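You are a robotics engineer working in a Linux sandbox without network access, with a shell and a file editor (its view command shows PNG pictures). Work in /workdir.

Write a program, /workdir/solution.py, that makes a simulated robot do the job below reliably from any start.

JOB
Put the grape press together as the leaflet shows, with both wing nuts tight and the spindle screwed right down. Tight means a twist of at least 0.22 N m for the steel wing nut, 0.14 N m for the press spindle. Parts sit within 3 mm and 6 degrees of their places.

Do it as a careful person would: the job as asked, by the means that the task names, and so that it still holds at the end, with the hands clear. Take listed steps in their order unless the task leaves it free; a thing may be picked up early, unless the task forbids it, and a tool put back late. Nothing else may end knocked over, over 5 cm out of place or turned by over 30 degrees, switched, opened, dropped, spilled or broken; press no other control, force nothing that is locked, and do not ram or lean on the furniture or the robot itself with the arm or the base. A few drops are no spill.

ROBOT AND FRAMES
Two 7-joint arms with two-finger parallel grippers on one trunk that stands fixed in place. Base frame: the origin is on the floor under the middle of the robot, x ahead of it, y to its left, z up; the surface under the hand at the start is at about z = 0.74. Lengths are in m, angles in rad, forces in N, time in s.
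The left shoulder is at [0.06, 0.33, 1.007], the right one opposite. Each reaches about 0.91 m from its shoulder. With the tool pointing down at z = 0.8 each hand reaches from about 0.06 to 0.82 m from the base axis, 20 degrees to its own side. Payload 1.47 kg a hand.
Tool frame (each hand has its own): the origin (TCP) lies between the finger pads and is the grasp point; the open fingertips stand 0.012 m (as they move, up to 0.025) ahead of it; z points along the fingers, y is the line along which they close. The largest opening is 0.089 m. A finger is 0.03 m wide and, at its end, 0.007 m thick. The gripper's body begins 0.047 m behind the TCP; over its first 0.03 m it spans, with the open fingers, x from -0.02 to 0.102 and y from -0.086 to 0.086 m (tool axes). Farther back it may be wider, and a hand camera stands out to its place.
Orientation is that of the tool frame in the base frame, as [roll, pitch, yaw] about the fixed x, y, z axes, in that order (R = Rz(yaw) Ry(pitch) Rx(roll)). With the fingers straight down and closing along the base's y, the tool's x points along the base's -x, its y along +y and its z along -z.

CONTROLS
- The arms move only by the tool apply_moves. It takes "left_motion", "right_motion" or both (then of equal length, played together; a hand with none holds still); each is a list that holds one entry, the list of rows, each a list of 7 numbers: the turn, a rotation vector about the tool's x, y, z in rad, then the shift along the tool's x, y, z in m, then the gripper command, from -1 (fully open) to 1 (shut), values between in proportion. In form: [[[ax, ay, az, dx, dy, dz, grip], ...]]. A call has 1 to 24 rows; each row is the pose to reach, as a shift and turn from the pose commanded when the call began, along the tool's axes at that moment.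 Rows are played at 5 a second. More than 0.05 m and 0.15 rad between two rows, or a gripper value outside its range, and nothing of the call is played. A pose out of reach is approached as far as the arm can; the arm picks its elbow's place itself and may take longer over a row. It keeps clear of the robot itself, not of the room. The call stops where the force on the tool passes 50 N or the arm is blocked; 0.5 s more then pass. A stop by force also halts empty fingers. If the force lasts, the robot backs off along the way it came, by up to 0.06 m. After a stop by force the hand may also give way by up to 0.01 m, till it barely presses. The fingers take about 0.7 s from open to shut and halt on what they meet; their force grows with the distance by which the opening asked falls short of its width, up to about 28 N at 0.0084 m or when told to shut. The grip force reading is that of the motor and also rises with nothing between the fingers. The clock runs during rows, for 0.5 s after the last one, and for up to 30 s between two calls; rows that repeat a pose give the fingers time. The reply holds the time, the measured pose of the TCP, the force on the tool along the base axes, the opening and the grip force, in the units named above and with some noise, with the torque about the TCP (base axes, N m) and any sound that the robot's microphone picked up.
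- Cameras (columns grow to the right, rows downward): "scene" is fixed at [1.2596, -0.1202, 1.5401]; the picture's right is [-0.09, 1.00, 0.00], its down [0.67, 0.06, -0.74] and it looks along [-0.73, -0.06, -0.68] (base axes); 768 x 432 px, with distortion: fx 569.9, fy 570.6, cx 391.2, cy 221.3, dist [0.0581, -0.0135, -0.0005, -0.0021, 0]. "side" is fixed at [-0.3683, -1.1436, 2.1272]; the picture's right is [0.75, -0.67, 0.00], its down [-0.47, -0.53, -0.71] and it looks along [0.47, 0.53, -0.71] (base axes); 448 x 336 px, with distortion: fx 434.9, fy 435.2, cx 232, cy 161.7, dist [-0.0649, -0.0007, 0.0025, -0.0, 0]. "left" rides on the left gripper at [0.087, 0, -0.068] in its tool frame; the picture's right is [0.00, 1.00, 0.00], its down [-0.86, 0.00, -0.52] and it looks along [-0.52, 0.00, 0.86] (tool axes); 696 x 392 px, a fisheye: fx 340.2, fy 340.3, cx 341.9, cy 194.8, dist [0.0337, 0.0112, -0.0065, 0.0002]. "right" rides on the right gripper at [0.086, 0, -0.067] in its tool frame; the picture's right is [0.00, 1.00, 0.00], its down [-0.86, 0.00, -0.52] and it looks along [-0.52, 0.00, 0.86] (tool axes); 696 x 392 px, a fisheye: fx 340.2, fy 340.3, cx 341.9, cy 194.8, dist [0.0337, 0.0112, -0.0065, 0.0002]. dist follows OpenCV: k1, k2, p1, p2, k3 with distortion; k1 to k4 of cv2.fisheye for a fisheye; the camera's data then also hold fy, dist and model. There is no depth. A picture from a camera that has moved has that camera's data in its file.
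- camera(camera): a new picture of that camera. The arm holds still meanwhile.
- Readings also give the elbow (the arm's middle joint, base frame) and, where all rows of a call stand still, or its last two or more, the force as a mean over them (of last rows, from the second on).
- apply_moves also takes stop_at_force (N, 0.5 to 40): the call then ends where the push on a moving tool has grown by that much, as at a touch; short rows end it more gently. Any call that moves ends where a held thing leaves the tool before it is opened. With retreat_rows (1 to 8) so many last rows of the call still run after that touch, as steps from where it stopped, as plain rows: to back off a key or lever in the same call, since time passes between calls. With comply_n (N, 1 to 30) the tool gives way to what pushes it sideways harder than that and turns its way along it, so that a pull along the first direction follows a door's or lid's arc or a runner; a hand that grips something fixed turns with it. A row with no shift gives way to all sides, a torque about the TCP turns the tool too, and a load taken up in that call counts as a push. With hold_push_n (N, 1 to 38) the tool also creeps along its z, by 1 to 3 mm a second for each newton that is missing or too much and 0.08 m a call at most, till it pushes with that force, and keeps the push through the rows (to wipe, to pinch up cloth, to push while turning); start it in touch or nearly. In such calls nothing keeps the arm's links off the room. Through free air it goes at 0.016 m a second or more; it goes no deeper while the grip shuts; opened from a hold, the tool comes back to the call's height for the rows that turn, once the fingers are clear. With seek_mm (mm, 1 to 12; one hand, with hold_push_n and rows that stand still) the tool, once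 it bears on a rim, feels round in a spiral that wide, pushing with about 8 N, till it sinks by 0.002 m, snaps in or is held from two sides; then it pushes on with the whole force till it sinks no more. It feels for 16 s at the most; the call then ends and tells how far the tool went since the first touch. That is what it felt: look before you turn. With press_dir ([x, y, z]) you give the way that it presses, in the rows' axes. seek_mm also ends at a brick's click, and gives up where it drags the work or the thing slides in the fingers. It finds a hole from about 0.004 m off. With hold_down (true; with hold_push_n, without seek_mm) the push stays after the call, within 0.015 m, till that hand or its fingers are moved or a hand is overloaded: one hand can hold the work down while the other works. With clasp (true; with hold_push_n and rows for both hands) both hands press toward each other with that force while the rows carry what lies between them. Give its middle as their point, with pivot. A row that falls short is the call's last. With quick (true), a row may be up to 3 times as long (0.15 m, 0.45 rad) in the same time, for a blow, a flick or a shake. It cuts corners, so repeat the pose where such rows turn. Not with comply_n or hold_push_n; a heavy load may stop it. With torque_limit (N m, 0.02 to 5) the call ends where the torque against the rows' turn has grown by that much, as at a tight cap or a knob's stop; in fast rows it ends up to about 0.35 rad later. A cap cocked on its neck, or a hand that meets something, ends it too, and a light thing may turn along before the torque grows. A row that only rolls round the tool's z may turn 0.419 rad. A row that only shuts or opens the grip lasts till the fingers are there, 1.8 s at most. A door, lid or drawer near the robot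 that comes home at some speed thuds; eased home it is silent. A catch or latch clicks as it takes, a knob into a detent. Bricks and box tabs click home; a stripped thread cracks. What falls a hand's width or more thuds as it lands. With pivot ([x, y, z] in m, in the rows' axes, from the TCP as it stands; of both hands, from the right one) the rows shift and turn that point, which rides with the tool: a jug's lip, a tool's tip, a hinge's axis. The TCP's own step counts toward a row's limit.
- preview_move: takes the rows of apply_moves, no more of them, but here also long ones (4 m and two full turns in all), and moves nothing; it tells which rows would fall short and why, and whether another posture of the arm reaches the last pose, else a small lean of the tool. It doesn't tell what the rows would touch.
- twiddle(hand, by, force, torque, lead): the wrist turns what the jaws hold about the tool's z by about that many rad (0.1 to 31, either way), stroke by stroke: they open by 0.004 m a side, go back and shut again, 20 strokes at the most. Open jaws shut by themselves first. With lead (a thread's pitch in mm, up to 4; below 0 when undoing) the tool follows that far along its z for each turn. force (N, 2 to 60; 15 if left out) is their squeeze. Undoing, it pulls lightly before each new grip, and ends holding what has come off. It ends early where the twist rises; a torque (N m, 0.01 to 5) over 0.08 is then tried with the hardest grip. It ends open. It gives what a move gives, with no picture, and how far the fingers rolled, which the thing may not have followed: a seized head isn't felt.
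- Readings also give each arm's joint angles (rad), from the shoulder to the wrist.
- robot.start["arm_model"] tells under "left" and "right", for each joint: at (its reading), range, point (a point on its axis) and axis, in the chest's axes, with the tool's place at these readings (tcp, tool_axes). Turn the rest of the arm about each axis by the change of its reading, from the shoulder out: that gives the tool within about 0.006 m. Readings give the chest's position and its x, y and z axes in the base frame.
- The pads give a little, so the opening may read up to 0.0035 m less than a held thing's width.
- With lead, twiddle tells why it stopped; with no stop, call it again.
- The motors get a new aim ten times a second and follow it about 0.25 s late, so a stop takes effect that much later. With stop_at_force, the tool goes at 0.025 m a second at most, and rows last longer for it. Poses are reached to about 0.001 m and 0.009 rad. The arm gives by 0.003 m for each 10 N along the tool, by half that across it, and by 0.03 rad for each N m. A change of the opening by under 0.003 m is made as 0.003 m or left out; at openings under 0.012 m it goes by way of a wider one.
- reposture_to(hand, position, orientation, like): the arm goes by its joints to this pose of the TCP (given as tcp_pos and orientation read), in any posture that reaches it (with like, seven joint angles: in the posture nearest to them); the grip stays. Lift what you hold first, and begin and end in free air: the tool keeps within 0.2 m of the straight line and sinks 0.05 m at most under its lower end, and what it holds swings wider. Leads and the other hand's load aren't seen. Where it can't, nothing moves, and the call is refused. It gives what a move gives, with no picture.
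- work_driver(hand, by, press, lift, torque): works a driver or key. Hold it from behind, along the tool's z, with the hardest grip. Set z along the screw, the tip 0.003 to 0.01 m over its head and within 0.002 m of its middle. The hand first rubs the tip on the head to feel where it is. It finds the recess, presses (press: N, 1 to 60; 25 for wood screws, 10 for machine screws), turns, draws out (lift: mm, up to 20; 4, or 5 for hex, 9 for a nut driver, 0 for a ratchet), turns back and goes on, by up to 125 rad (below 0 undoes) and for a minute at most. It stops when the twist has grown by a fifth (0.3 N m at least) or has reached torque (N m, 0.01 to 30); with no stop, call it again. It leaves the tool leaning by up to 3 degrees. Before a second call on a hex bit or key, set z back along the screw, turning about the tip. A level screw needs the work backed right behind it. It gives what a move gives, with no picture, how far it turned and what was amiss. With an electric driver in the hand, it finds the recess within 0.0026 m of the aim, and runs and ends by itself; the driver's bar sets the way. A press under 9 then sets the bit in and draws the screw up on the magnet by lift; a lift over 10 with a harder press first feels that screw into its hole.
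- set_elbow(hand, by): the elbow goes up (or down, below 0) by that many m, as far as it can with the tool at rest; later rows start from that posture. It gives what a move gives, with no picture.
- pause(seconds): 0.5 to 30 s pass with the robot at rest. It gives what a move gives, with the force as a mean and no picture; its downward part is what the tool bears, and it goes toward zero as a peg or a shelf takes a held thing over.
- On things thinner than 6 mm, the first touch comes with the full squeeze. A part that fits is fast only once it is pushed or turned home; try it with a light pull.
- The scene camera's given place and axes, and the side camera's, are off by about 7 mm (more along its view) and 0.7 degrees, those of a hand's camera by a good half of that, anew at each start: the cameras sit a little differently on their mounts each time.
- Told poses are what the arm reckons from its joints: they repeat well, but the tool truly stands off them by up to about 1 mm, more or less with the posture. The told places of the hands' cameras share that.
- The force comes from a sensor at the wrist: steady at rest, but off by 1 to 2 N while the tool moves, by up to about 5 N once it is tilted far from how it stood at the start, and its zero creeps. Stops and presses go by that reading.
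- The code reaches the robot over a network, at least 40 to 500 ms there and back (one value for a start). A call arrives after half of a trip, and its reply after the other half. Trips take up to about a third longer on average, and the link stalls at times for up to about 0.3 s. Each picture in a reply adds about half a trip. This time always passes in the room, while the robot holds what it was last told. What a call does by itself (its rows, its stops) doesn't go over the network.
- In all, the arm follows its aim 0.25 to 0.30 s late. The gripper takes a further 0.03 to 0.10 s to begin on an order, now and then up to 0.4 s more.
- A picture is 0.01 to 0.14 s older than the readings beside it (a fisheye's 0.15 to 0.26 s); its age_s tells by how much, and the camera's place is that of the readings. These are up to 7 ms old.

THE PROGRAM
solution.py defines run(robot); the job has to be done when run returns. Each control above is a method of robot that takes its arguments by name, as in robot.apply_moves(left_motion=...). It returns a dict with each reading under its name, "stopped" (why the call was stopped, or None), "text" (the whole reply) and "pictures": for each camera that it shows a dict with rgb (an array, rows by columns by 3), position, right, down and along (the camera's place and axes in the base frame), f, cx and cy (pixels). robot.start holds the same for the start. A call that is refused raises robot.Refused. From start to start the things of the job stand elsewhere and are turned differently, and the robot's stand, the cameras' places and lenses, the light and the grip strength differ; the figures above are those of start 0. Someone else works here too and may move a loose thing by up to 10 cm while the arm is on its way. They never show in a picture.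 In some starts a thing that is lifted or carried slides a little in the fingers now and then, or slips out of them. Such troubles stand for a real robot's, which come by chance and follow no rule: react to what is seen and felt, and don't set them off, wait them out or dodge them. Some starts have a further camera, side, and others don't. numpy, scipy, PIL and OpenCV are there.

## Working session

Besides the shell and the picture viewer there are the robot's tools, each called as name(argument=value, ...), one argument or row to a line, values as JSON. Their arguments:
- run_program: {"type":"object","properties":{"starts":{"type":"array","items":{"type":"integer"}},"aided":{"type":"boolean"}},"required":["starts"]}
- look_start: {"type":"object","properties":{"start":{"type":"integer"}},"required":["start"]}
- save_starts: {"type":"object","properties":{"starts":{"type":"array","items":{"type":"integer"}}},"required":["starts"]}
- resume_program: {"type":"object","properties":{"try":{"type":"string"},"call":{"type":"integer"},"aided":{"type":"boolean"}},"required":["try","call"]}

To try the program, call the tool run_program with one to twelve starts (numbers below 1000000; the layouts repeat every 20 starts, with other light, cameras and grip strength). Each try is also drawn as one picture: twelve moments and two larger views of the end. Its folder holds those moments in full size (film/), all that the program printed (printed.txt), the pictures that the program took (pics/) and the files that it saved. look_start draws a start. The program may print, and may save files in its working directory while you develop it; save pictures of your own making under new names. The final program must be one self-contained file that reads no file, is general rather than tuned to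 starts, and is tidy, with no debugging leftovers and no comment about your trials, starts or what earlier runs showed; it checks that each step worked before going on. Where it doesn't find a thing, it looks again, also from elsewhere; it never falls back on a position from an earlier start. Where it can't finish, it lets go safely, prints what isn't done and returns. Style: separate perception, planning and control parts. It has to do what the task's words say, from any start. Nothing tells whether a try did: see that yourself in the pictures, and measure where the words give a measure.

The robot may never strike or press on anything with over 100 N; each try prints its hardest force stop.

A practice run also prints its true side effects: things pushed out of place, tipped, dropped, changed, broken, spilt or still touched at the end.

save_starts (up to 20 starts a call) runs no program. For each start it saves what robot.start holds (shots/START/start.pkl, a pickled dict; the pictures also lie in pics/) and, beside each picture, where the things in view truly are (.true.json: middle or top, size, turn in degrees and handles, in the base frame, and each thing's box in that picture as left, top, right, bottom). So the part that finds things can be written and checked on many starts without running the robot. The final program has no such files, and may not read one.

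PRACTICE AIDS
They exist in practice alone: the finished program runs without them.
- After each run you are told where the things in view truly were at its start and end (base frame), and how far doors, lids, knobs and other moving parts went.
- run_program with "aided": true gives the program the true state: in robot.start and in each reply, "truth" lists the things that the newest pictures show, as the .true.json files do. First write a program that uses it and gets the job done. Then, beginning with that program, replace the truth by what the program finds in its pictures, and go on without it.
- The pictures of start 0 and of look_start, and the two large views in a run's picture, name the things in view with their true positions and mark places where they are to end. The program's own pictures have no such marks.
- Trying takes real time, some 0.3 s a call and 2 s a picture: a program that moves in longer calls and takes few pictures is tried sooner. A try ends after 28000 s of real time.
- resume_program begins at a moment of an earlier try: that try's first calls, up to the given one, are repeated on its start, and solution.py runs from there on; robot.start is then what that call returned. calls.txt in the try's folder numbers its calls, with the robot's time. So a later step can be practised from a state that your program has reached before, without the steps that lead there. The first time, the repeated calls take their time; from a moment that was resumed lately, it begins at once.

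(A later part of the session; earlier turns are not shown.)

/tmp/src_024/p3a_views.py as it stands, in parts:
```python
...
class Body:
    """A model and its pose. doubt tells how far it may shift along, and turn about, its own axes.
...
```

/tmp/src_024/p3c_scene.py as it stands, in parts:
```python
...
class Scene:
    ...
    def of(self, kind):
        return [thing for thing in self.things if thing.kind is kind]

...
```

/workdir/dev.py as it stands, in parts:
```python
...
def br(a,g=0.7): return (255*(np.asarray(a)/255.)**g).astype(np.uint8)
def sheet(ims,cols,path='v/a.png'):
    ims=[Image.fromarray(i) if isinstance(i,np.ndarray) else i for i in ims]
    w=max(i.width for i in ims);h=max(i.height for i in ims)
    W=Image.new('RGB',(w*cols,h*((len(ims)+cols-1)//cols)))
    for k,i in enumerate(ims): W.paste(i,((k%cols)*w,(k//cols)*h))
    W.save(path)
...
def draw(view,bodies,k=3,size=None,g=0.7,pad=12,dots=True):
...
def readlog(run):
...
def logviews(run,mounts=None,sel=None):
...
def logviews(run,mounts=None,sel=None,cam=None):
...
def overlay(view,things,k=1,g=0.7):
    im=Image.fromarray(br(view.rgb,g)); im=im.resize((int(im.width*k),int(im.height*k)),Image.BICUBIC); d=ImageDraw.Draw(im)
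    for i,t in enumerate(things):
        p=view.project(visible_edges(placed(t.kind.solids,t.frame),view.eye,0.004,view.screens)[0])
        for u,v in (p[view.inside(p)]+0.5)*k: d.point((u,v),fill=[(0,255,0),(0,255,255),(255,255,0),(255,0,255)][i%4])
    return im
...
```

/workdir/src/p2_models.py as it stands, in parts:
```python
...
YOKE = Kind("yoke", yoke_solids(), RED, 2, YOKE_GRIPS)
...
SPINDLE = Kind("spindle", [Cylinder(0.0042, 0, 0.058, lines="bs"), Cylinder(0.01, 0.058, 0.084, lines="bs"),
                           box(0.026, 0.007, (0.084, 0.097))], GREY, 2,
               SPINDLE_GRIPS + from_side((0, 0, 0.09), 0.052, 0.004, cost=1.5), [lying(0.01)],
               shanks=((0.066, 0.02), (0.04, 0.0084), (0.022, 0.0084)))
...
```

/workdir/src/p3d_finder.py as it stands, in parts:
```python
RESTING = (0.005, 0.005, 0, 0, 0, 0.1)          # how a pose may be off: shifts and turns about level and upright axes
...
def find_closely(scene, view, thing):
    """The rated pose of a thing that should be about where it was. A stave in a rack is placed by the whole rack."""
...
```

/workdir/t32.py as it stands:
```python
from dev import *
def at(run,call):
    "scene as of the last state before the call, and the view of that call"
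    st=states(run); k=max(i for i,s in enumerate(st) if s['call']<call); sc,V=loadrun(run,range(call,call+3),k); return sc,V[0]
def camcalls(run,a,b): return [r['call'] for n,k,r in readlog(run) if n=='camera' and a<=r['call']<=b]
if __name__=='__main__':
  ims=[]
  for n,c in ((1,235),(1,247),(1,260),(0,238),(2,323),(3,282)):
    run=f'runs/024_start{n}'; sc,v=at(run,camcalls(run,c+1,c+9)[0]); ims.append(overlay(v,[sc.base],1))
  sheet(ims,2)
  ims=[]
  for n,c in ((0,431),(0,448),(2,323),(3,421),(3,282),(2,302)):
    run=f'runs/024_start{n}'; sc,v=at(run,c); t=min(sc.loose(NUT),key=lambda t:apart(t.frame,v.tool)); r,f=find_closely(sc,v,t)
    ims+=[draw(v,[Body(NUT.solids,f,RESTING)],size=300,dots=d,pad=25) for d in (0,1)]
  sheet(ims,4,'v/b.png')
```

```bash
cd /workdir; for n in 12 14; do echo == $n; awk '/located spindle/{f=1} f' runs/025_start$n/notes.txt | cut -c1-170 | head -75; done
```

```text
== 12
  located spindle 0.51 [ 0.637 -0.399  0.763] up [-0.021  0.985 -0.17 ] was [ 0.636 -0.4    0.761] t 1221.7
  [544] apply_moves stopped in row 10 (right hand): the force on the tool changed by as mu 
  shove spindle [-0.046  0.019  0.   ] gap 0.0003
  located spindle 0.47 [ 0.61  -0.378  0.76 ] up [-0.016  0.991 -0.136] was [ 0.591 -0.38   0.763] t 1269.0
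  take spindle right grip False cost 5.9 rating 0.53 moved [-1.409 -1.521 -0.   ] t 1289.0 j3 0.2 call 556
    pinch gap -0.0000 width 0.0199 [ 0.4  -0.12  0.56]
    in hand 0.76 [-0.221 -0.31  -4.199] [ 0.     0.039 -0.005]
    in hand 0.80 [-1.07  -0.08  -5.017] [ 0.     0.056 -0.001]
  [563] apply_moves stopped in row 8 (right hand): the force on the tool changed by as muc 
    set down gap 0.0022 [0.1 0.1 0. ]
  take spindle left grip 0 cost 1.8 rating 0.45 moved [0.155 1.573 0.   ] t 1321.2 j3 2.2 call 570
    pinch gap -0.0002 width 0.0199 [-0.19 -3.14  1.73]
  [573] apply_moves stopped in row 1 (left hand): the held thing left the tool; the comman 
TROUBLE the spindle slipped out of the fingers call 573
  located spindle 0.50 [ 0.673 -0.239  0.75 ] up [-0.  1. -0.] was [ 0.659 -0.249  0.779] t 1356.5
  take spindle left grip 0 cost 2.0 rating 0.53 moved [-0.474  4.096  0.   ] t 1377.1 j3 2.1 call 588
    pinch gap -0.0002 width 0.0199 [ 0.07 -2.29  1.72]
    in hand 0.82 [-0.725 -0.257  1.156] [ 0.    -0.012 -0.009]
  [593] apply_moves stopped in row 7 (left hand): the held thing left the tool; the comman 
TROUBLE the spindle slipped out of the fingers call 593
  located spindle 0.26 [ 0.708 -0.164  0.894] up [ 0.678  0.694 -0.241] was [ 0.663 -0.214  0.918] t 1414.7
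  stock spindle 0.47 [ 0.503 -0.388  0.744] -1.01 [ 0.341 -0.935  0.099]
  located spindle 0.50 [ 0.502 -0.388  0.746] up [ 0.349 -0.931  0.11 ] was [ 0.503 -0.388  0.744] t 1541.4
  shove spindle [0.031 0.074 0.   ] gap 0.0007
  located spindle 0.49 [ 0.525 -0.272  0.75 ] up [-0.  1.  0.] was [ 0.533 -0.314  0.746] t 1582.5
  take spindle right grip False cost 6.0 rating 0.61 moved [-1.009 -0.076  0.   ] t 1601.1 j3 0.2 call 663
    pinch gap -0.0010 width 0.0195 [0.09 0.15 0.76]
    in hand 0.69 [ 0.096  0.181 -1.217] [-0.    -0.006 -0.003]
    in hand 0.69 [0.165 0.703 0.004] [-0.     0.009 -0.01 ]
    set down gap 0.0014 [0.5 0.  1.7]
  take spindle right grip 0 cost 1.8 rating 0.60 moved [ 0.996 -1.554  0.   ] t 1626.4 j3 1.0 call 675
    pinch gap 0.0003 width 0.0199 [-1.27  0.38  1.32]
    in hand 0.85 [-0.175  0.503  0.594] [-0.    -0.009  0.018]
    in hand 0.76 [-0.485  0.845  0.752] [-0.    -0.017  0.032]
    base 0.89 [ 0.258  0.341 -0.063]
    lowered gap -0.0001 [ 1.4  0.2 -1.9]
    seated? 0.54 [ 0.241 -0.514  0.066] [ 0.003 -0.001  3.093]
    seated? 0.69 [-0.631  0.497 -3.949] [-0.003 -0.001  3.072]
    stroke 0 h -0.0039 w 0.0141 [0.4 1.3 4.2] [ 0.07 -0.09  0.01] j7 1.24 True
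    stroke 1 h -0.0039 w 0.0141 [-1.3 -1.3  8.6] [-0.04  0.15  0.05] j7 1.05 True
    stroke 2 h -0.0039 w 0.0141 [-0.8 -1.6  5.6] [-0.04  0.06  0.02] j7 1.06 True
    stroke 3 h -0.0039 w 0.0141 [-0.1 -1.3  7.6] [0.02 0.15 0.04] j7 1.09 True
    stroke 4 h -0.0039 w 0.0141 [-2.1 -0.6  8.3] [-0.02  0.16  0.04] j7 1.11 True
    stroke 5 h -0.0039 w 0.0141 [-0.9 -0.6  7.9] [-0.03  0.21  0.05] j7 1.12 True
    stroke 6 h -0.0039 w 0.0141 [-0.5 -0.8  7.6] [0.01 0.18 0.02] j7 1.13 True
    stroke 7 h -0.0039 w 0.0141 [-1.1 -1.3  6.4] [0.03 0.12 0.04] j7 1.14 True
    seated? 0.61 [ 0.24  -0.032  1.624] [-0.002 -0.005  2.65 ]
    seated? 0.66 [ 0.303 -0.208 -1.16 ] [-0.    -0.002  2.637]
    stroke 0 h -0.0012 w 0.0141 [-1.  -0.5  5.2] [-0.02 -0.04  0.05] j7 1.16 True
    stroke 1 h -0.0012 w 0.0141 [0.3 0.  5.6] [-0.07  0.05  0.02] j7 1.17 True
    stroke 2 h -0.0012 w 0.0141 [ 0.5 -1.2  4. ] [-0.04  0.11  0.02] j7 1.17 True
    stroke 3 h -0.0012 w 0.0141 [-0.2 -0.5  6.5] [-0.03 -0.01  0.03] j7 1.17 True
    stroke 4 h -0.0012 w 0.0141 [ 0.2 -0.4  3.8] [0.03 0.02 0.03] j7 1.17 True
    stroke 5 h -0.0012 w 0.0141 [1.6 0.1 4. ] [-0.09 -0.03  0.  ] j7 1.18 True
    stroke 6 h -0.0012 w 0.0141 [ 0.2 -0.8  3.4] [-0.09 -0.02  0.01] j7 1.18 True
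    stroke 7 h -0.0012 w 0.0141 [-0.1  0.1  3. ] [-0.04 -0.01  0.02] j7 1.18 True
    seated? 0.65 [ 0.639  0.074 -2.685] [ 0.002 -0.002  2.555]
== 14
  located spindle 0.57 [ 0.783 -0.581  0.75 ] up [ 0.115 -0.993  0.016] was [ 0.785 -0.583  0.751] t 1112.7
  shove spindle [-0.074 -0.031  0.   ] gap -0.0003
  located spindle 0.55 [ 0.712 -0.604  0.751] up [ 0.162  0.987 -0.01 ] was [ 0.709 -0.611  0.75 ] t 1154.8
  take spindle right grip False cost 6.3 rating 0.59 moved [-0.927  2.129  0.   ] t 1168.7 j3 -0.3 call 542
    pinch gap -0.0004 width 0.0196 [ 0.38 -0.37 -0.13]
    in hand 0.74 [ 0.063  0.236 -3.749] [0.    0.036 0.003]
    in hand 0.71 [-0.492  0.228 -3.779] [0.    0.045 0.003]
  [549] apply_moves stopped in row 8 (right hand): the force on the tool changed by as muc 
    set down gap 0.0030 [ 0.1 -0.3 -0.1]
  take spindle left grip 0 cost 1.9 rating 0.49 moved [-2.418  2.998 -0.   ] t 1196.8 j3 1.9 call 556
    pinch gap 0.0003 width 0.0199 [0.17 1.   2.03]
    in hand 0.84 [-1.417 -0.212 -0.463] [ 0.    -0.034 -0.007]
    in hand 0.80 [-0.446 -0.153 -1.72 ] [ 0.    -0.019 -0.005]
    base 0.88 [ 0.421 -0.254 -0.117]
    lowered gap -0.0001 [ 0.3  1.1 -1.3]
    seated? 0.52 [-0.106  0.349 -1.44 ] [-0.002  0.005  0.037]
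    seated? 0.66 [-0.151  0.153 -2.535] [-0.001 -0.002  0.145]
    stroke 0 h -0.0025 w 0.0139 [-0.2  0.3  2.4] [-0.02  0.01  0.01] j7 1.20 True
    stroke 1 h -0.0025 w 0.0139 [0.  0.  5.5] [0.02 0.03 0.03] j7 1.11 True
    stroke 2 h -0.0025 w 0.0139 [ 0.4 -0.5  4.8] [0.1  0.13 0.02] j7 1.10 True
    stroke 3 h -0.0025 w 0.0139 [-0.2  1.   4.8] [-0.04  0.04  0.04] j7 1.10 True
    stroke 4 h -0.0025 w 0.0139 [0.2 0.  4.7] [0.03 0.03 0.03] j7 1.10 True
    stroke 5 h -0.0025 w 0.0139 [-1.3 -1.2  5.2] [-0.01  0.08  0.03] j7 1.12 True
    stroke 6 h -0.0025 w 0.0139 [-0.2 -0.7  6.4] [0.06 0.04 0.04] j7 1.13 True
    stroke 7 h -0.0025 w 0.0139 [ 1.4 -0.4  4.8] [-0.03  0.    0.02] j7 1.12 True
    seated? 0.67 [ 0.75  -0.126 -1.438] [ 0.002 -0.002  2.292]
    seated? 0.66 [ 0.446 -0.621 -2.791] [0.003 0.001 2.296]
    stroke 0 h -0.0028 w 0.0139 [-0.6  0.3  6.4] [-0.02  0.06  0.03] j7 1.12 True
    stroke 1 h -0.0028 w 0.0139 [-0.6 -0.3  5.2] [0.01 0.12 0.03] j7 1.13 True
    stroke 2 h -0.0028 w 0.0139 [-1.4 -0.6  5.9] [ 0.01 -0.06  0.03] j7 1.13 True
    stroke 3 h -0.0028 w 0.0139 [-0.8  0.8  5.9] [0.14 0.08 0.02] j7 1.13 True
    stroke 4 h -0.0028 w 0.0139 [-0.9 -0.5  5. ] [-0.01 -0.02  0.04] j7 1.14 True
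    stroke 5 h -0.0028 w 0.0139 [-0.9 -0.6  6.8] [0.03 0.05 0.03] j7 1.13 True
    stroke 6 h -0.0028 w 0.0139 [ 0.9 -0.1  5.9] [0.01 0.08 0.04] j7 1.13 True
    stroke 7 h -0.0028 w 0.0139 [-0.2  0.2  6.1] [ 0.02 -0.01  0.02] j7 1.13 True
    seated? 0.65 [ 0.454 -0.79  -3.985] [ 0.002 -0.002  2.226]
    seated? 0.66 [ 0.478 -0.647 -3.432] [ 0.002 -0.004  2.228]
    stroke 0 h -0.0034 w 0.0139 [-1.8 -0.3  4.9] [-0.04  0.16  0.04] j7 1.13 True
    stroke 1 h -0.0034 w 0.0139 [-1.3  0.1  6.3] [-0.09  0.1   0.03] j7 1.13 True
    stroke 2 h -0.0034 w 0.0139 [-1.9  0.   7.7] [0.   0.08 0.03] j7 1.14 True
    stroke 3 h -0.0034 w 0.0139 [-1.   0.   7.6] [-0.04  0.06  0.04] j7 1.14 True
    stroke 4 h -0.0034 w 0.0139 [ 0.3 -0.7  8.1] [-0.07  0.06  0.05] j7 1.14 True
    stroke 5 h -0.0034 w 0.0139 [ 0.7 -1.1  7.7] [-0.15  0.04  0.07] j7 1.14 True
    stroke 6 h -0.0034 w 0.0139 [ 0.  -1.   6.4] [-0.11  0.12  0.02] j7 1.14 True
    stroke 7 h -0.0034 w 0.0139 [ 0.2 -1.2  6.5] [-0.05  0.06  0.04] j7 1.13 True
    seated? 0.68 [ 0.736 -0.457 -3.167] [ 0.004 -0.002  2.225]
    seated? 0.68 [ 0.638 -0.289 -3.126] [ 0.004 -0.002  2.225]
    stroke 0 h -0.0031 w 0.0139 [-1.9  0.4  6.1] [0.04 0.01 0.03] j7 1.12 True
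    stroke 1 h -0.0031 w 0.0139 [1.3 0.2 5.4] [0.01 0.   0.03] j7 1.14 True
    stroke 2 h -0.0031 w 0.0139 [-0.3  0.7  4.6] [0.2  0.01 0.01] j7 1.14 True
    stroke 3 h -0.0031 w 0.0139 [ 0.4 -0.1  6. ] [-0.02  0.07  0.03] j7 1.14 True
    stroke 4 h -0.0031 w 0.0139 [-0.7  0.   5.7] [0.1  0.07 0.03] j7 1.14 True
    stroke 5 h -0.0031 w 0.0139 [0.4 0.5 5.3] [-0.01  0.03  0.03] j7 1.14 True
    stroke 6 h -0.0031 w 0.0139 [-0.2  0.1  5.4] [-0.02  0.05  0.03] j7 1.14 True
    stroke 7 h -0.0031 w 0.0139 [0.4 0.1 6.3] [-0.06  0.07  0.02] j7 1.14 True
    seated? 0.65 [ 0.359 -0.676 -2.408] [ 0.003 -0.001  2.22 ]
    seated? 0.66 [ 0.46  -0.637 -3.091] [0.004 0.002 2.218]
    stroke 0 h -0.0031 w 0.0139 [-0.9 -0.3  5.5] [-0.05  0.18  0.05] j7 1.14 True
    stroke 1 h -0.0031 w 0.0139 [-0.5 -0.4  6.1] [0.02 0.04 0.02] j7 1.14 True
    stroke 2 h -0.0031 w 0.0139 [-0.5  0.5  5.2] [-0.01 -0.06  0.04] j7 1.14 True
    stroke 3 h -0.0031 w 0.0139 [-0.4  0.2  5.5] [-0.06  0.04  0.02] j7 1.14 True
    stroke 4 h -0.0031 w 0.0139 [-0.8 -0.2  5.6] [-0.03 -0.01  0.04] j7 1.14 True
    stroke 5 h -0.0031 w 0.0139 [-0.4  0.6  5.8] [-0.07  0.01  0.03] j7 1.14 True
    stroke 6 h -0.0031 w 0.0139 [ 0.9 -0.3  4.8] [-0.02 -0.05  0.04] j7 1.14 True
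    stroke 7 h -0.0031 w 0.0139 [-1.1 -1.2  6.5] [0.02 0.19 0.04] j7 1.13 True
    seated? 0.67 [ 0.908 -0.43  -2.554] [ 0.005 -0.003  2.232]
    seated? 0.69 [ 0.603 -0.583 -2.921] [ 0.005 -0.001  2.232]
    stroke 0 h -0.0029 w 0.0139 [-0.4 -0.1  5.4] [-0.04  0.06  0.03] j7 1.13 True
    stroke 1 h -0.0029 w 0.0139 [-0.2  0.1  4.6] [0.   0.11 0.04] j7 1.13 True
    stroke 2 h -0.0029 w 0.0139 [-0.1  0.5  5. ] [-0.02  0.09  0.02] j7 1.14 True
    stroke 3 h -0.0029 w 0.0139 [-0.8  0.   5.2] [-0.04  0.01  0.02] j7 1.14 True
    stroke 4 h -0.0029 w 0.0139 [-0.4  0.7  4.7] [-0.06  0.05  0.03] j7 1.14 True
    stroke 5 h -0.0029 w 0.0139 [-0.3 -0.2  5.7] [0.   0.06 0.03] j7 1.14 True
    stroke 6 h -0.0029 w 0.0139 [-0.3  0.3  5. ] [-0.03  0.1   0.04] j7 1.14 True
    stroke 7 h -0.0029 w 0.0139 [-1.   0.   5.2] [-0.02  0.05  0.04] j7 1.14 True
```

```bash
cd /workdir && for n in 13 15; do echo == $n; awk '/located spindle/{f=1} f' runs/025_start$n/notes.txt | cut -c1-150 | awk '/stroke [2-6] .*True/{next}1' | head -48; done
```

```text
== 13
  located spindle 0.45 [ 0.642 -0.521  0.751] up [ 0.177 -0.983  0.039] was [ 0.644 -0.521  0.753] t 1392.2
  take spindle right grip False cost 9.2 rating 0.42 moved [ 0.572 -3.042 -0.   ] t 1408.0 j3 0.1 call 609
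    pinch gap -0.0001 width 0.0116 [-0.82 -1.02  0.13]
TROUBLE the fingers did not get hold of the spindle call 611
  located spindle 0.44 [ 0.642 -0.524  0.751] up [ 0.132 -0.991  0.022] was [ 0.643 -0.524  0.751] t 1433.1
  take spindle right grip False cost 9.8 rating 0.52 moved [-3.184  1.954 -0.   ] t 1448.8 j3 -0.0 call 621
    pinch gap 0.0002 width 0.0167 [ 0.03 -0.88  2.01]
TROUBLE the fingers did not get hold of the spindle call 623
  located spindle 0.44 [ 0.642 -0.524  0.751] up [ 0.157 -0.988  0.014] was [ 0.639 -0.522  0.751] t 1474.1
  take spindle right grip False cost 9.8 rating 0.48 moved [ 0.531 -2.698  0.   ] t 1490.4 j3 -0.2 call 633
  [634] apply_moves stopped in row 10 (right hand): the force on the tool changed by as mu 
    pinch gap 0.0022 width 0.0196 [ 0.04 -1.3  -0.17]
    in hand 0.69 [-1.173 -0.245 -2.658] [-0.     0.061 -0.003]
    in hand 0.75 [-1.234 -0.183 -2.407] [-0.     0.059 -0.003]
  [641] apply_moves stopped in row 7 (right hand): the force on the tool changed by as muc 
    set down gap 0.0062 [ 0.4 -1.   0. ]
  take spindle left grip 0 cost 4.1 rating 0.50 moved [-4.957  2.369  0.   ] t 1523.4 j3 2.2 call 648
    pinch gap -0.0009 width 0.0199 [-2.42 -0.14  1.18]
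    in hand 0.89 [ 0.188 -0.126 -0.119] [-0.     0.001 -0.005]
    in hand 0.82 [ 0.316 -0.178 -0.542] [ 0.     0.003 -0.007]
    base 0.65 [ 0.704 -0.307  0.091]
  carrier base 0.48 [-1.769  0.365 -0.   ]
    in hand 0.78 [ 0.516 -0.236 -0.992] [ 0.     0.005 -0.008]
    base 0.79 [ 0.521  1.228 -0.113]
    lowered gap -0.0000 [-1.   1.4  0. ]
    seated? 0.50 [ 0.871  0.066 -0.871] [0.004 0.004 0.033]
    seated? 0.39 [ 0.18   0.379 13.59 ] [0.004 0.001 3.031]
TROUBLE the fingers did not get hold of the spindle call 673
  carrier base 0.36 [ 1.71  -1.717  0.   ]
  located spindle 0.50 [ 0.568 -0.075  0.851] up [0.067 0.277 0.958] was [ 0.574 -0.05   0.858] t 1607.6
    seated? 0.44 [0.53  0.361 2.972] [ 0.004 -0.006  2.9  ]
    seated? 0.57 [0.025 1.506 1.664] [ 0.     0.003 -0.122]
    stroke 0 h 0.0017 w 0.0141 [0.2 0.5 0.3] [-0.04  0.    0.  ] j7 1.23 True
    stroke 1 h 0.0015 w 0.0141 [1.3 0.8 2.3] [-0.01 -0.09  0.  ] j7 1.06 True
    stroke 7 h 0.0000 w 0.0141 [-0.4  0.1  4.9] [-0.03  0.1   0.02] j7 1.07 True
    stroke 8 h 0.0000 w 0.0141 [ 0.  -0.4  4.4] [-0.01  0.04  0.02] j7 1.07 True
    stroke 9 h 0.0000 w 0.0141 [1.5 0.7 3.9] [0.04 0.03 0.02] j7 1.08 True
    seated? 0.61 [0.603 0.204 2.463] [-0.    -0.004  2.671]
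    seated? 0.62 [0.761 0.166 3.578] [-0.001 -0.005  2.671]
    stroke 0 h 0.0036 w 0.0141 [0.9 0.2 4.9] [-0.06 -0.07  0.02] j7 1.09 True
    stroke 1 h 0.0023 w 0.0141 [ 1.1 -1.1  4.9] [-0.01 -0.12  0.01] j7 1.10 True
    stroke 7 h 0.0000 w 0.0141 [ 1.5 -0.1  2.8] [-0.06 -0.08  0.01] j7 1.12 True
    stroke 8 h 0.0000 w 0.0141 [-0.3 -0.1  3.3] [0.02 0.01 0.01] j7 1.11 True
    stroke 9 h 0.0000 w 0.0141 [ 0.5 -0.3  3.3] [0.   0.03 0.01] j7 1.11 True
    stroke 10 h 0.0000 w 0.0141 [-0.2 -0.6  3.2] [0.   0.01 0.  ] j7 1.12 True
    seated? 0.57 [ 0.201 -0.291  2.86 ] [0.001 0.002 2.492]
    seated? 0.54 [ 0.165 -0.337  2.569] [0.002 0.002 2.489]
    stroke 0 h 0.0026 w 0.0141 [ 0.6 -1.4  5.4] [-0.18 -0.02  0.04] j7 1.13 True
== 15
  located spindle 0.23 [0.964 0.505 0.754] up [ 0.928 -0.173  0.329] was [0.951 0.508 0.753] t 1280.0
  stock spindle 0.42 [ 0.599 -0.558  0.745] -2.75 [-0.333  0.936  0.116]
  located spindle 0.44 [ 0.598 -0.558  0.747] up [ 0.305 -0.949  0.08 ] was [ 0.599 -0.558  0.745] t 1392.7
  take spindle right grip False cost 9.4 rating 0.56 moved [ 2.154  0.668 -0.   ] t 1407.5 j3 0.3 call 609
    pinch gap -0.0000 width 0.0087 [-0.27 -0.76 -0.33]
    in hand 0.69 [-1.131  0.227 -6.384] [0.001 0.186 0.008]
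    in hand 0.71 [-2.387 -0.147 -9.414] [ 0.001  0.414 -0.006]
  [616] apply_moves  {'right hand out of reach, approached as far as the arm can': 'row 1 (row 1: the arm is stretched; short by 0.005 m and 0.087 rad
    set down gap 0.0282 [ 2.2 -0.4  1.2]
  take spindle left grip 0 cost 2.6 rating 0.48 moved [1.356 0.63  0.   ] t 1437.3 j3 2.0 call 622
    pinch gap 0.0006 width 0.0200 [2.02 0.14 1.98]
    in hand 0.74 [-11.565  -1.017   5.888] [ 0.003 -0.121 -0.035]
    in hand 0.62 [-8.994 -0.96   4.882] [ 0.002 -0.076 -0.035]
    base 0.85 [ 0.592  0.091 -0.262]
  [629] apply_moves stopped in row 6 (left hand): the force on the tool changed by as much 
    lowered gap 0.0394 [ 0.4 -1.6  1.1]
  [630] apply_moves stopped in row 2 (left hand): it sank and bears again, or is held from {'the left tool went since the first touch': [-0.0018, -0.0
    sought gap -0.0061 [ 0.14 -1.29  3.79]
    seated? 0.51 [ 0.238  0.328 40.274] [-0.001 -0.     1.615]
TROUBLE the spindle is not seen in its place call 633
  carrier base 0.44 [ 0.011 -0.296 -0.   ]
  located spindle 0.57 [ 0.673 -0.109  0.843] up [-0.008 -0.098  0.995] was [ 0.673 -0.109  0.858] t 1498.1
    seated? 0.57 [-0.349  0.197 -2.445] [-0.001 -0.004 -0.02 ]
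    seated? 0.62 [-0.095  0.187 -0.17 ] [-0.004 -0.    -0.043]
    stroke 0 h -0.0002 w 0.0140 [ 0.4 -0.9  1.8] [0.   0.05 0.  ] j7 1.22 True
    stroke 1 h -0.0002 w 0.0140 [ 1.3 -0.9  3.5] [-0.08 -0.02  0.02] j7 1.11 True
    stroke 7 h -0.0002 w 0.0140 [1.1 0.9 5. ] [ 0.01 -0.01  0.02] j7 1.10 True
    seated? 0.59 [ 0.112 -0.295 -1.325] [0.002 0.002 2.513]
    seated? 0.62 [ 0.562 -0.326 -4.298] [0.005 0.003 2.524]
TROUBLE the spindle is not seen on its thread call 704
  carrier base 0.47 [-0.086  0.108 -0.   ]
  located spindle 0.52 [ 0.671 -0.097  0.842] up [0.065 0.005 0.998] was [ 0.675 -0.099  0.843] t 1657.3
    seated? 0.50 [-0.093 -0.075 -2.001] [0.003 0.003 2.514]
    seated? 0.61 [ 0.308 -0.157 -1.611] [-0.    -0.003  2.559]
    stroke 0 h -0.0016 w 0.0140 [-0.2 -0.1  3.7] [0.04 0.04 0.01] j7 1.10 True
    stroke 1 h -0.0016 w 0.0140 [0.3 0.  3.2] [ 0.05 -0.02  0.01] j7 1.11 True
    stroke 7 h -0.0016 w 0.0140 [ 1.  -0.7  2.8] [-0.03  0.    0.01] j7 1.08 True
    seated? 0.62 [ 0.062 -0.548 -2.756] [0.001 0.    2.543]
    seated? 0.57 [-0.039 -0.57  -2.254] [ 0.001 -0.005  2.532]
    stroke 0 h -0.0023 w 0.0140 [ 0.  -0.3  2.7] [-0.01 -0.02  0.02] j7 1.09 True
    stroke 1 h -0.0023 w 0.0140 [-0.7  0.4  4.9] [-0.01  0.07  0.03] j7 1.10 True
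    stroke 7 h -0.0023 w 0.0140 [-0.6 -0.1  5.2] [-0.07 -0.01  0.02] j7 1.09 True
    seated? 0.61 [ 0.803  0.184 -3.62 ] [0.003 0.004 2.502]
    seated? 0.59 [ 0.686  0.215 -4.314] [0.003 0.001 2.517]
TROUBLE the spindle is not seen on its thread call 833
  carrier base 0.46 [ 0.156 -0.17  -0.   ]
  located spindle 0.51 [ 0.673 -0.098  0.842] up [0.027 0.01  1.   ] was [ 0.675 -0.099  0.84 ] t 1939.4
    seated? 0.47 [0.241 0.957 0.398] [ 0.001 -0.006  2.431]
```

```bash
cd /workdir && cat > t39.py <<'EOF'
from t32 import *
ims=[]
for n,a,b in ((14,560,640),(12,680,750),(13,560,760),(15,560,700)):
    run=f'runs/025_start{n}'; cs=camcalls(run,a,b); print(n,cs)
run='runs/025_start14'
for c in camcalls(run,562,640)[:4]:
    sc,v=at(run,c); ims.append(overlay(v,[t for t in sc.things if t.kind in(SPINDLE,YOKE)],1))
sheet(ims,2)
EOF
python3 t39.py; cat e7.py | tail -50
```

```text
14 [560, 562, 566, 570, 627, 629]
12 [681, 685, 687, 744, 746]
13 [565, 567, 574, 577, 587, 589, 591, 593, 600, 603, 605, 607, 609, 615, 617, 619, 621, 627, 629, 631, 633, 638, 640, 648, 652, 654, 657, 659, 661, 663, 667, 671, 677, 679, 681, 684, 755, 757]
15 [561, 563, 565, 567, 569, 571, 573, 575, 577, 579, 583, 585, 587, 589, 591, 593, 595, 597, 599, 602, 604, 606, 609, 613, 615, 622, 626, 628, 633, 638, 640, 642, 645]
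def strokes(h, a, B, held, tool, grip, seat, want, wide):
    st = lambda w: note(w, 'foot', 1000 * (inverse(B) @ a.tool @ held)[:3, 3], 'F', a.force, 'T', a.torque, 'w', a.opening, 'j7 %.2f' % a.joints[6], 't', a.reply['time'], a.stopped and a.stopped[:60])
    st('start')
    for i in range(30):
        start = a.aim; left = (inverse(B) @ a.tool @ held)[2, 3] - seat; n = 8 if left > 0.003 else 24
        done = not a.play([start @ turn(Z, math.pi * k / n) for k in range(1, n + 1)], torque_limit=0.1); st('turn %d' % i)
        if done: break
        z = a.tool[2, 3]; a.set_opening(wide); a.play([a.aim @ turn(Z, -math.pi * k / 8) for k in range(1, 9)])
        a.asked_opening = grip.opening; a.play([shift(z=z - a.aim[2, 3]) @ a.aim] * 2); a.set_opening(0); st('   shut')
    note(a.reply['text'][-900:])
    for i in range(25):
        a.play([a.aim @ turn(Z, 0.03)] * 3); st('  more')
        if abs(a.torque[2]) > want: break
    a.look(); h.let_go(a, wide, 0.04); a.look()
def centred(a, tool):
    j = a.kinematics.solve(tool); return tool @ turn(Z, -math.pi / 2 - j[6])
def run(robot):
    h = setup(robot); sc = h.scene; B = sc.base.frame; L, R = h.arms
    goal = B @ shift(0, -POST_Y, 0.1725); upto_yoke(h); nut = upright(h, goal)
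    m = h.planner.next_move([nut], goal, NUT.grips[:1]); a = m.arm
    m.goal = centred(a, m.goal @ m.grip.tool) @ inverse(m.grip.tool)
    held = h.take(m); tool = h.bring(m, held, 0.02); held = inverse(a.tool) @ nut.frame
    h.lower(a, shift(z=-0.011) @ tool, 0.011)
    strokes(h, a, B, held, tool, m.grip, 0.156, 0.3, 0.06); nut.frame = shift(z=-0.0165) @ m.goal; nut.fitted = True
    goal = B @ shift(z=0.125); sp = sc.of(SPINDLE)[0]
    for i in range(3):
        m = h.planner.next_move([sp], goal, SPINDLE.grips[:2]); a = m.arm; note('plan', SPINDLE.grips.index(m.grip), m.final)
        held = h.take(m); tool = h.bring(m, held, 0.05 if m.final else 0.03); h.lower(a, tool, 0.04 if m.final else 0.005); a.look()
        a.set_opening(m.grip.opening); a.look(); a.play([a.aim @ shift(z=-0.04)]); sp.frame = m.goal
        if m.final: break
    g = HANDLE_GRIP; a.asked_opening = 0.06; T = sp.frame @ g.tool; h.travel(a, shift(z=0.04) @ T); v = a.look()
    sp.frame, s = sc.refine(sp, [v], (0.0005, 0.0005, 0.01, 0.01, 0.01, 0.3), (16, 10, 6, 4, 3, 2)); note('spindle', (inverse(B) @ sp.frame)[:3], s)
    snapshot(h)
    T = B @ shift(z=(inverse(B) @ sp.frame)[2, 3]) @ turn(Z, yaw_of(inverse(B) @ sp.frame)) @ g.tool
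    T = min((T, T @ turn(Z, math.pi)), key=lambda t: abs(a.kinematics.solve(t)[6] + 1.2))
    h.travel(a, shift(z=0.03) @ T); a.asked_opening = g.opening; a.play(between(a.aim, T, 0.005), stop_at_force=5); a.set_opening(0)
    a.play(between(a.aim, shift(z=-0.015) @ T, 0.002), stop_at_force=3)
    strokes(h, a, B, inverse(g.tool), T, g, 0.1037, 0.2, 0.064)
```

View /workdir/v/a.png

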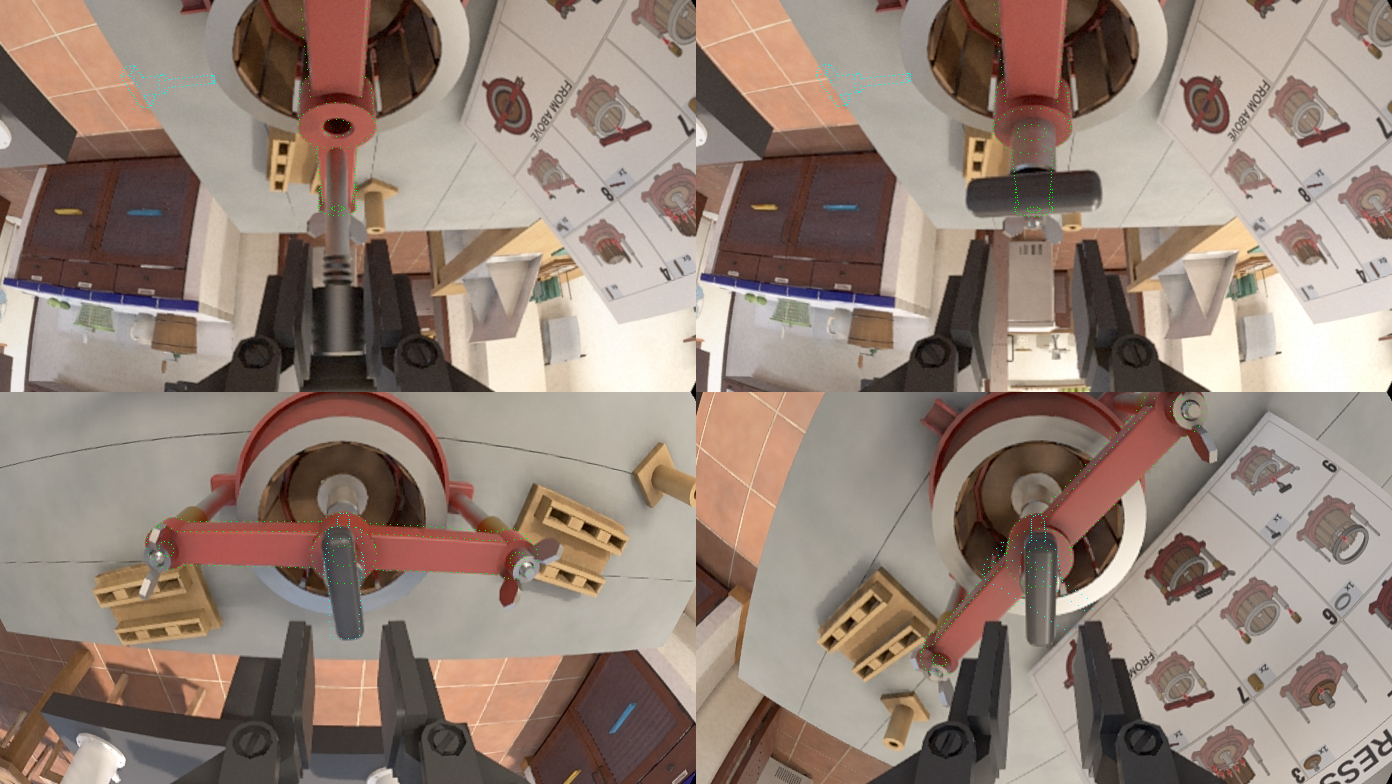

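```bash
cd /workdir && ls runs | grep 02[01]; f=$(ls -d runs/021*); (cat $f/notes.txt 2>/dev/null || cat $f/printed.txt) | awk '/^plan/{c++} c>=1' | grep -n -A48 -m1 "^spindle" | cut -c1-170; ls $f/pics | tail -8
```

```text
020_start0
021_start0
119:spindle [[ 0.998 -0.067 -0.015  0.   ]
120- [ 0.067  0.998  0.006 -0.001]
121- [ 0.014 -0.007  1.     0.119]] 0.9469026548672567
122-  [405] apply_moves stopped in row 3 (right hand): the force on the tool changed by as muc 
123-start foot [  0.039  -0.864 118.348] F [ 0.  -1.3 -0.4] T [ 0.05  0.   -0.01] w 0.014 j7 0.14 t 837.3 stopped in row 3 (right hand): the force on the tool changed
124-turn 0 foot [  1.665  -0.762 117.149] F [ 7.  -1.7 -0.5] T [ 0.12 -0.12  0.04] w 0.014 j7 3.06 t 840.9 None
125-   shut foot [ -0.219  -1.378 117.249] F [ 0.37 -1.11 -0.4 ] T [0.02 0.02 0.  ] w 0.014 j7 0.07 t 848.8 None
126-turn 1 foot [  1.669  -0.887 115.849] F [ 8.3 -1.7 -0.4] T [0.04 0.03 0.04] w 0.014 j7 3.06 t 852.0 None
127-   shut foot [  0.156  -1.067 116.148] F [ 0.14 -1.75 -0.28] T [-0.01 -0.01 -0.01] w 0.014 j7 0.07 t 860.7 None
128-turn 2 foot [  0.32   -0.679 114.448] F [ 4.6 -2.6 -0.3] T [ 0.06 -0.05  0.04] w 0.014 j7 3.06 t 864.3 None
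129-   shut foot [ -0.044  -1.065 115.048] F [ 0.3  -1.05 -0.31] T [0.04 0.   0.  ] w 0.014 j7 0.07 t 872.8 None
130-turn 3 foot [  0.404  -0.739 113.248] F [ 4.8 -1.7 -0.4] T [0.07 0.02 0.03] w 0.014 j7 3.06 t 876.1 None
131-   shut foot [ -0.219  -1.078 113.049] F [ 0.12 -1.68 -0.43] T [ 0.02 -0.01  0.  ] w 0.014 j7 0.07 t 884.5 None
132-turn 4 foot [  0.321  -1.422 111.849] F [ 4.8 -2.3 -0.4] T [ 0.07 -0.01  0.04] w 0.014 j7 3.07 t 888.1 None
133-   shut foot [ -0.428  -1.446 112.051] F [ 0.24 -2.02 -0.47] T [ 0.   -0.02  0.  ] w 0.014 j7 0.08 t 896.2 None
134-turn 5 foot [  0.326  -1.088 110.648] F [ 5.8 -1.1 -0.5] T [0.13 0.04 0.07] w 0.014 j7 3.06 t 900.0 None
135-   shut foot [ -0.458  -1.308 110.549] F [ 0.34 -1.88 -0.54] T [0.01 0.02 0.01] w 0.014 j7 0.07 t 908.4 None
136-turn 6 foot [  0.111  -0.849 108.948] F [ 0.8 -3.3 -0.6] T [ 0.08 -0.01  0.05] w 0.014 j7 3.06 t 911.8 None
137-   shut foot [  0.296  -1.497 109.45 ] F [ 0.06 -1.98 -0.41] T [0.04 0.   0.  ] w 0.014 j7 0.07 t 919.3 None
138-  [455] apply_moves stopped in row 7 (right hand): the torque grew by the amount asked; th 
139-turn 7 foot [ -0.508  -0.85  108.049] F [ 0.5 -2.3 -0.6] T [ 0.04  0.   -0.01] w 0.014 j7 2.70 t 921.9 stopped in row 7 (right hand): the torque grew by the amount
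140-time: 921.9
141-left_tcp_pos: [0.3959, 0.5485, 1.0829]
142-left_orientation: [-3.14, 0.002, 0.003]
143-left_wrist_force: [0.1, 0.0, -1.3]
144-left_ft_torque: [0.01, 0.0, -0.02]
145-left_width: 0.0888
146-left_grip_force: 0.0
147-left_joint angles: [-0.243, -0.274, -0.284, 1.981, -0.079, 1.426, -0.501]
148-left_elbow: [0.026, 0.3371, 1.303]
149-right_tcp_pos: [0.5746, -0.2003, 0.957]
150-right_orientation: [3.141, -0.004, -2.682]
151-right_wrist_force: [0.5, -2.3, -0.6]
152-right_ft_torque: [0.04, 0.0, -0.01]
153-right_width: 0.014
154-right_grip_force: 28.0
155-right_joint angles: [1.129, 0.363, -1.011, 1.794, 0.332, 1.173, 2.697]
156-right_elbow: [0.156, -0.231, 1.271]
157-right joints allow a turn about the tool's z of: [0.698, -5.934]
158-chest position: [-0.0001, -0.0, 1.007]
159-chest axes: [[1.0, 0.0, 0.0], [0.0, 1.0, 0.0001], [0.0, -0.0001, 1.0]]
160-stopped in row 7 (right hand): the torque grew by the amount asked; the commanded pose is now the measured one
161-  more foot [ -0.511  -0.841 108.049] F [ 0.29 -1.51 -0.55] T [0.07 0.   0.14] w 0.014 j7 2.72 t 923.4 None
162-  more foot [ -0.414  -0.783 108.048] F [ 0.3  -0.78 -0.59] T [0.08 0.   0.14] w 0.014 j7 2.75 t 924.8 None
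163-  more foot [ -0.41   -0.832 107.949] F [ 0.21 -0.51 -0.51] T [ 0.08 -0.01  0.15] w 0.014 j7 2.77 t 926.2 None
164-  more foot [ -0.273  -0.887 107.948] F [ 0.1  -0.38 -0.6 ] T [ 0.05 -0.04  0.17] w 0.014 j7 2.80 t 927.6 None
165-  more foot [ -0.278  -0.878 107.948] F [ 0.27 -0.54 -0.5 ] T [0.06 0.02 0.19] w 0.014 j7 2.83 t 929.0 None
166-  more foot [ -0.425  -0.776 107.949] F [ 0.3  -0.68 -0.63] T [0.09 0.01 0.21] w 0.014 j7 2.86 t 930.4 None
451_right.json
451_right.png
454_right.json
454_right.png
519_right.json
519_right.png
522_right.json
522_right.png
```

```bash
cd /workdir && f=$(ls -d runs/021*); python3 - <<EOF
from dev import *
L=readlog('$f')
cs=[i for i,(n,k,r) in enumerate(L) if n=='camera']
print([L[i][2]['call'] for i in cs])
for n,k,r in L[cs[-7]:cs[-3]+9]:
    if 'right_tcp_pos' in r:
        s='right' if 'right_motion' in k else 'left'
        print(r['call'],s,len(k.get(s+'_motion',[[]])[0]),{a:b for a,b in k.items() if 'motion' not in a},np.array(r[s+'_tcp_pos']),np.array(r[s+'_orientation']).round(2),r[s+'_width'],r[s+'_wrist_force'],(r['stopped'] or '')[:40],[ (a,b) for a,b in r.items() if 'sound' in a or 'hear' in a])
    else: print(r['call'],n)
V=logviews('$f',None,[L[i][2]['call'] for i in cs[-6:]])
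sheet([br(v.rgb) for v in V],2)
EOF
```

```text
[199, 205, 212, 218, 225, 231, 238, 245, 251, 257, 364, 367, 369, 376, 379, 381, 385, 392, 395, 397, 400, 462, 465]
385 camera
386 right 1 {} [0.6126 0.0585 0.7962] [-3.14 -0.96 -0.77] 0.0292 [-0.6, -0.6, -0.3]  []
387 right 7 {'stop_at_force': 5.0} [0.6128 0.0576 0.7681] [-3.14 -0.96 -0.77] 0.0292 [-0.4, -0.7, 0.0]  []
388 right 2 {} [0.6126 0.0576 0.7682] [-3.14 -0.96 -0.77] 0.02 [-0.9, -0.7, -0.3]  []
389 right 2 {} [0.6119 0.0581 0.7958] [ 3.14 -0.96 -0.76] 0.02 [-0.7, -0.5, -1.6]  []
390 right 24 {} [ 0.5751 -0.1819  0.9867] [-3.14  0.61  1.57] 0.02 [-0.3, -0.4, -1.7]  []
391 right 1 {} [ 0.5752 -0.1819  0.9866] [-3.14  0.61  1.57] 0.02 [-0.2, -0.3, -1.8]  []
392 camera
393 right 2 {'stop_at_force': 5.0} [ 0.5751 -0.182   0.9783] [3.14 0.61 1.57] 0.02 [-0.2, -0.4, -1.8]  []
394 right 19 {'stop_at_force': 5.0} [ 0.5751 -0.1824  0.9356] [3.14 0.61 1.57] 0.02 [-0.4, -0.6, -1.7]  []
395 camera
396 right 2 {} [ 0.5751 -0.1819  0.9355] [3.13 0.61 1.57] 0.0289 [-2.2, 3.1, -1.5]  []
397 camera
398 right 1 {} [ 0.5743 -0.1587  0.9681] [3.13 0.61 1.57] 0.0289 [-0.3, -0.2, -0.5]  []
399 right 19 {} [ 0.5747 -0.1985  1.0137] [ 3.14 -0.    3.14] 0.0599 [0.1, -0.3, -0.6]  []
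400 camera
401 right 23 {} [ 0.574  -0.1997  1.0014] [-3.14 -0.    0.34] 0.0599 [0.0, -0.6, -0.7]  []
402 right 6 {} [ 0.5744 -0.1993  0.9976] [ 3.14 -0.    0.07] 0.0599 [0.0, -0.3, -0.5]  []
403 right 7 {'stop_at_force': 5} [ 0.5747 -0.1993  0.9677] [ 3.14 -0.    0.07] 0.0208 [0.2, -0.3, -0.6]  []
404 right 2 {} [ 0.5745 -0.2004  0.9673] [ 3.14 -0.    0.07] 0.014 [-0.7, -2.8, -0.4]  []
405 right 8 {'stop_at_force': 3} [ 0.5745 -0.2004  0.9673] [ 3.14 -0.    0.07] 0.014 [0.0, -1.3, -0.4] stopped in row 3 (right hand): the force []
406 right 7 {'torque_limit': 0.1} [ 0.5759 -0.1999  0.9662] [-3.14  0.   -2.68] 0.014 [6.9, 0.0, -0.4]  []
407 right 1 {'torque_limit': 0.1} [ 0.5759 -0.2002  0.9661] [-3.14  0.   -3.08] 0.014 [7.0, -1.7, -0.5]  []
408 right 2 {} [ 0.5756 -0.2     0.966 ] [-3.14  0.   -3.08] 0.064 [0.0, -0.2, -0.7]  []
```

View /workdir/v/a.png

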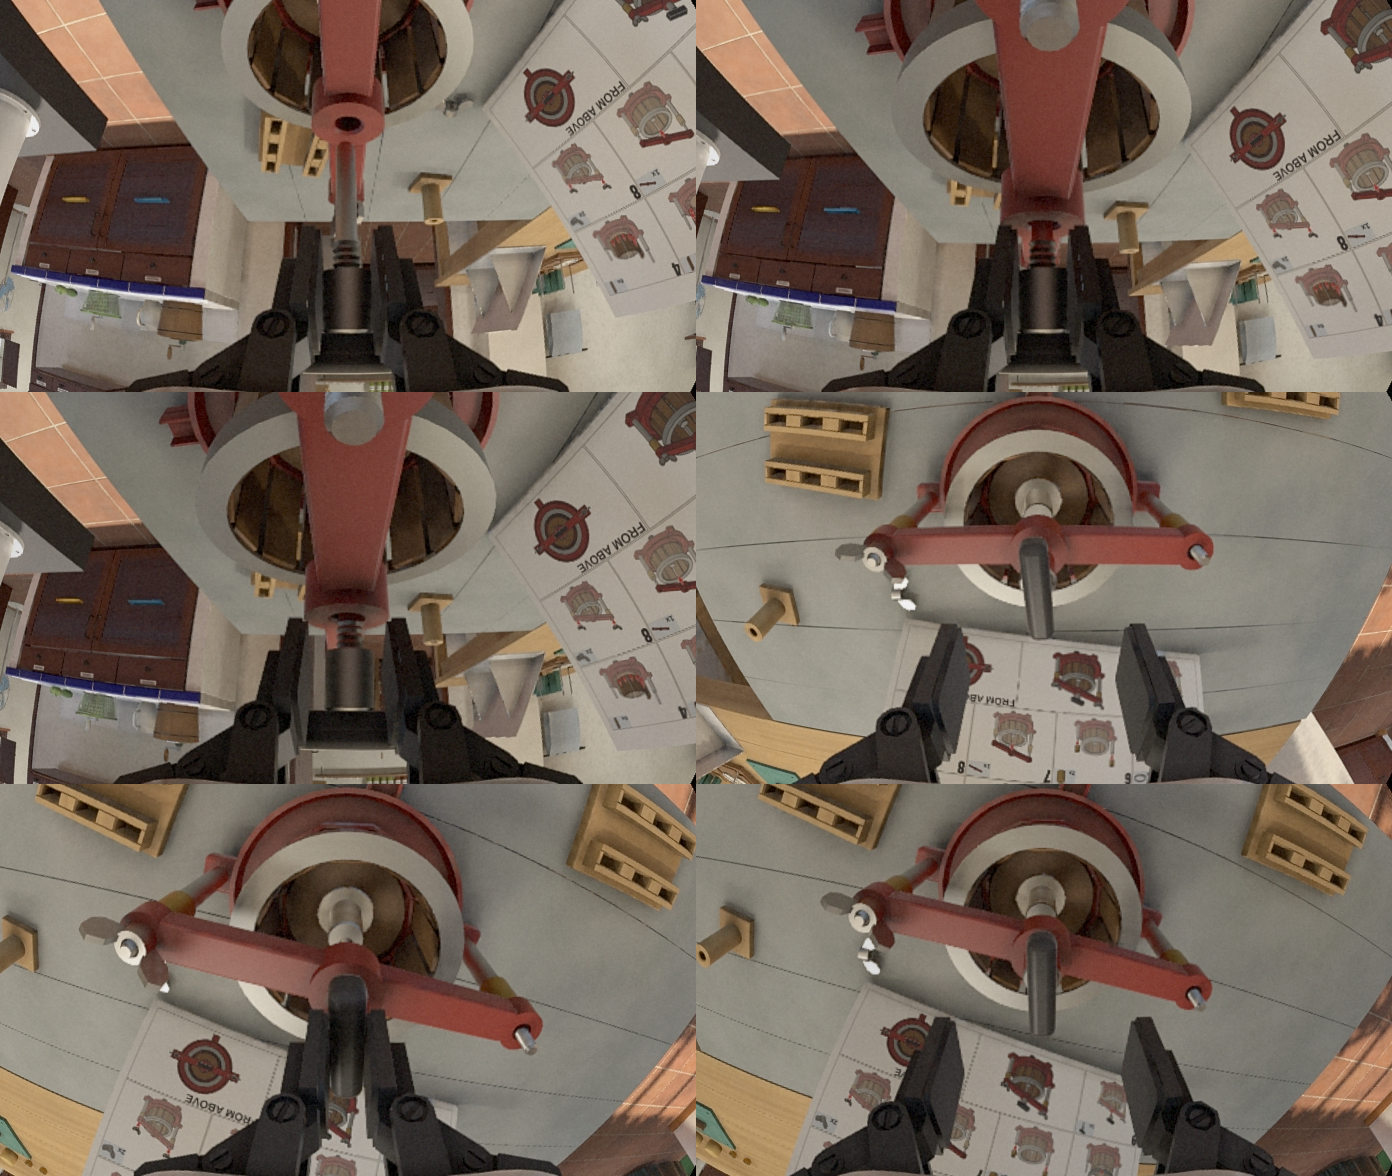

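```bash
cd /workdir && grep -h "stock spindle" runs/025*/notes.txt; cat > t39.py <<'EOF'
from t32 import *
ims=[]
def crop(run,c,frame=None):
    sc,v=at(run,c); t=sc.of(SPINDLE)[0]
    if frame is None: r,f=find_closely(sc,v,t); print(c,r,1000*(f-t.frame)[:3,3])
    else: f=frame
    return [draw(v,[Body(SPINDLE.solids,f,RESTING)],size=350,dots=d,pad=15) for d in (0,1)]
for n,c in ((12,570),(12,588),(13,609),(13,621),(14,556),(15,622)): ims+=crop(f'runs/025_start{n}',c)
sheet(ims,4)
EOF
python3 t39.py
```

```text
  stock spindle 0.48 [ 0.636 -0.4    0.761] 0.53 [ 0.106 -0.986 -0.128]
  stock spindle 0.47 [ 0.503 -0.388  0.744] -1.01 [ 0.341 -0.935  0.099]
  stock spindle 0.42 [ 0.644 -0.521  0.753] 1.25 [ 0.094 -0.996 -0.001]
  stock spindle 0.56 [ 0.785 -0.583  0.751] -0.77 [-0.047  0.999 -0.017]
  stock spindle 0.41 [0.951 0.508 0.753] 0.33 [ 0.944 -0.069  0.321]
  stock spindle 0.42 [ 0.599 -0.558  0.745] -2.75 [-0.333  0.936  0.116]
570 0.44950413223140495 [0.1555 1.5731 0.    ]
588 0.5255147058823529 [-0.4744  4.0964  0.    ]
609 0.4206521739130435 [ 0.5717 -3.042  -0.    ]
621 0.5217834394904459 [-3.184   1.9544 -0.    ]
556 0.49191489361702123 [-2.4175  2.998  -0.    ]
622 0.47563492063492063 [1.3556 0.6299 0.    ]
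```

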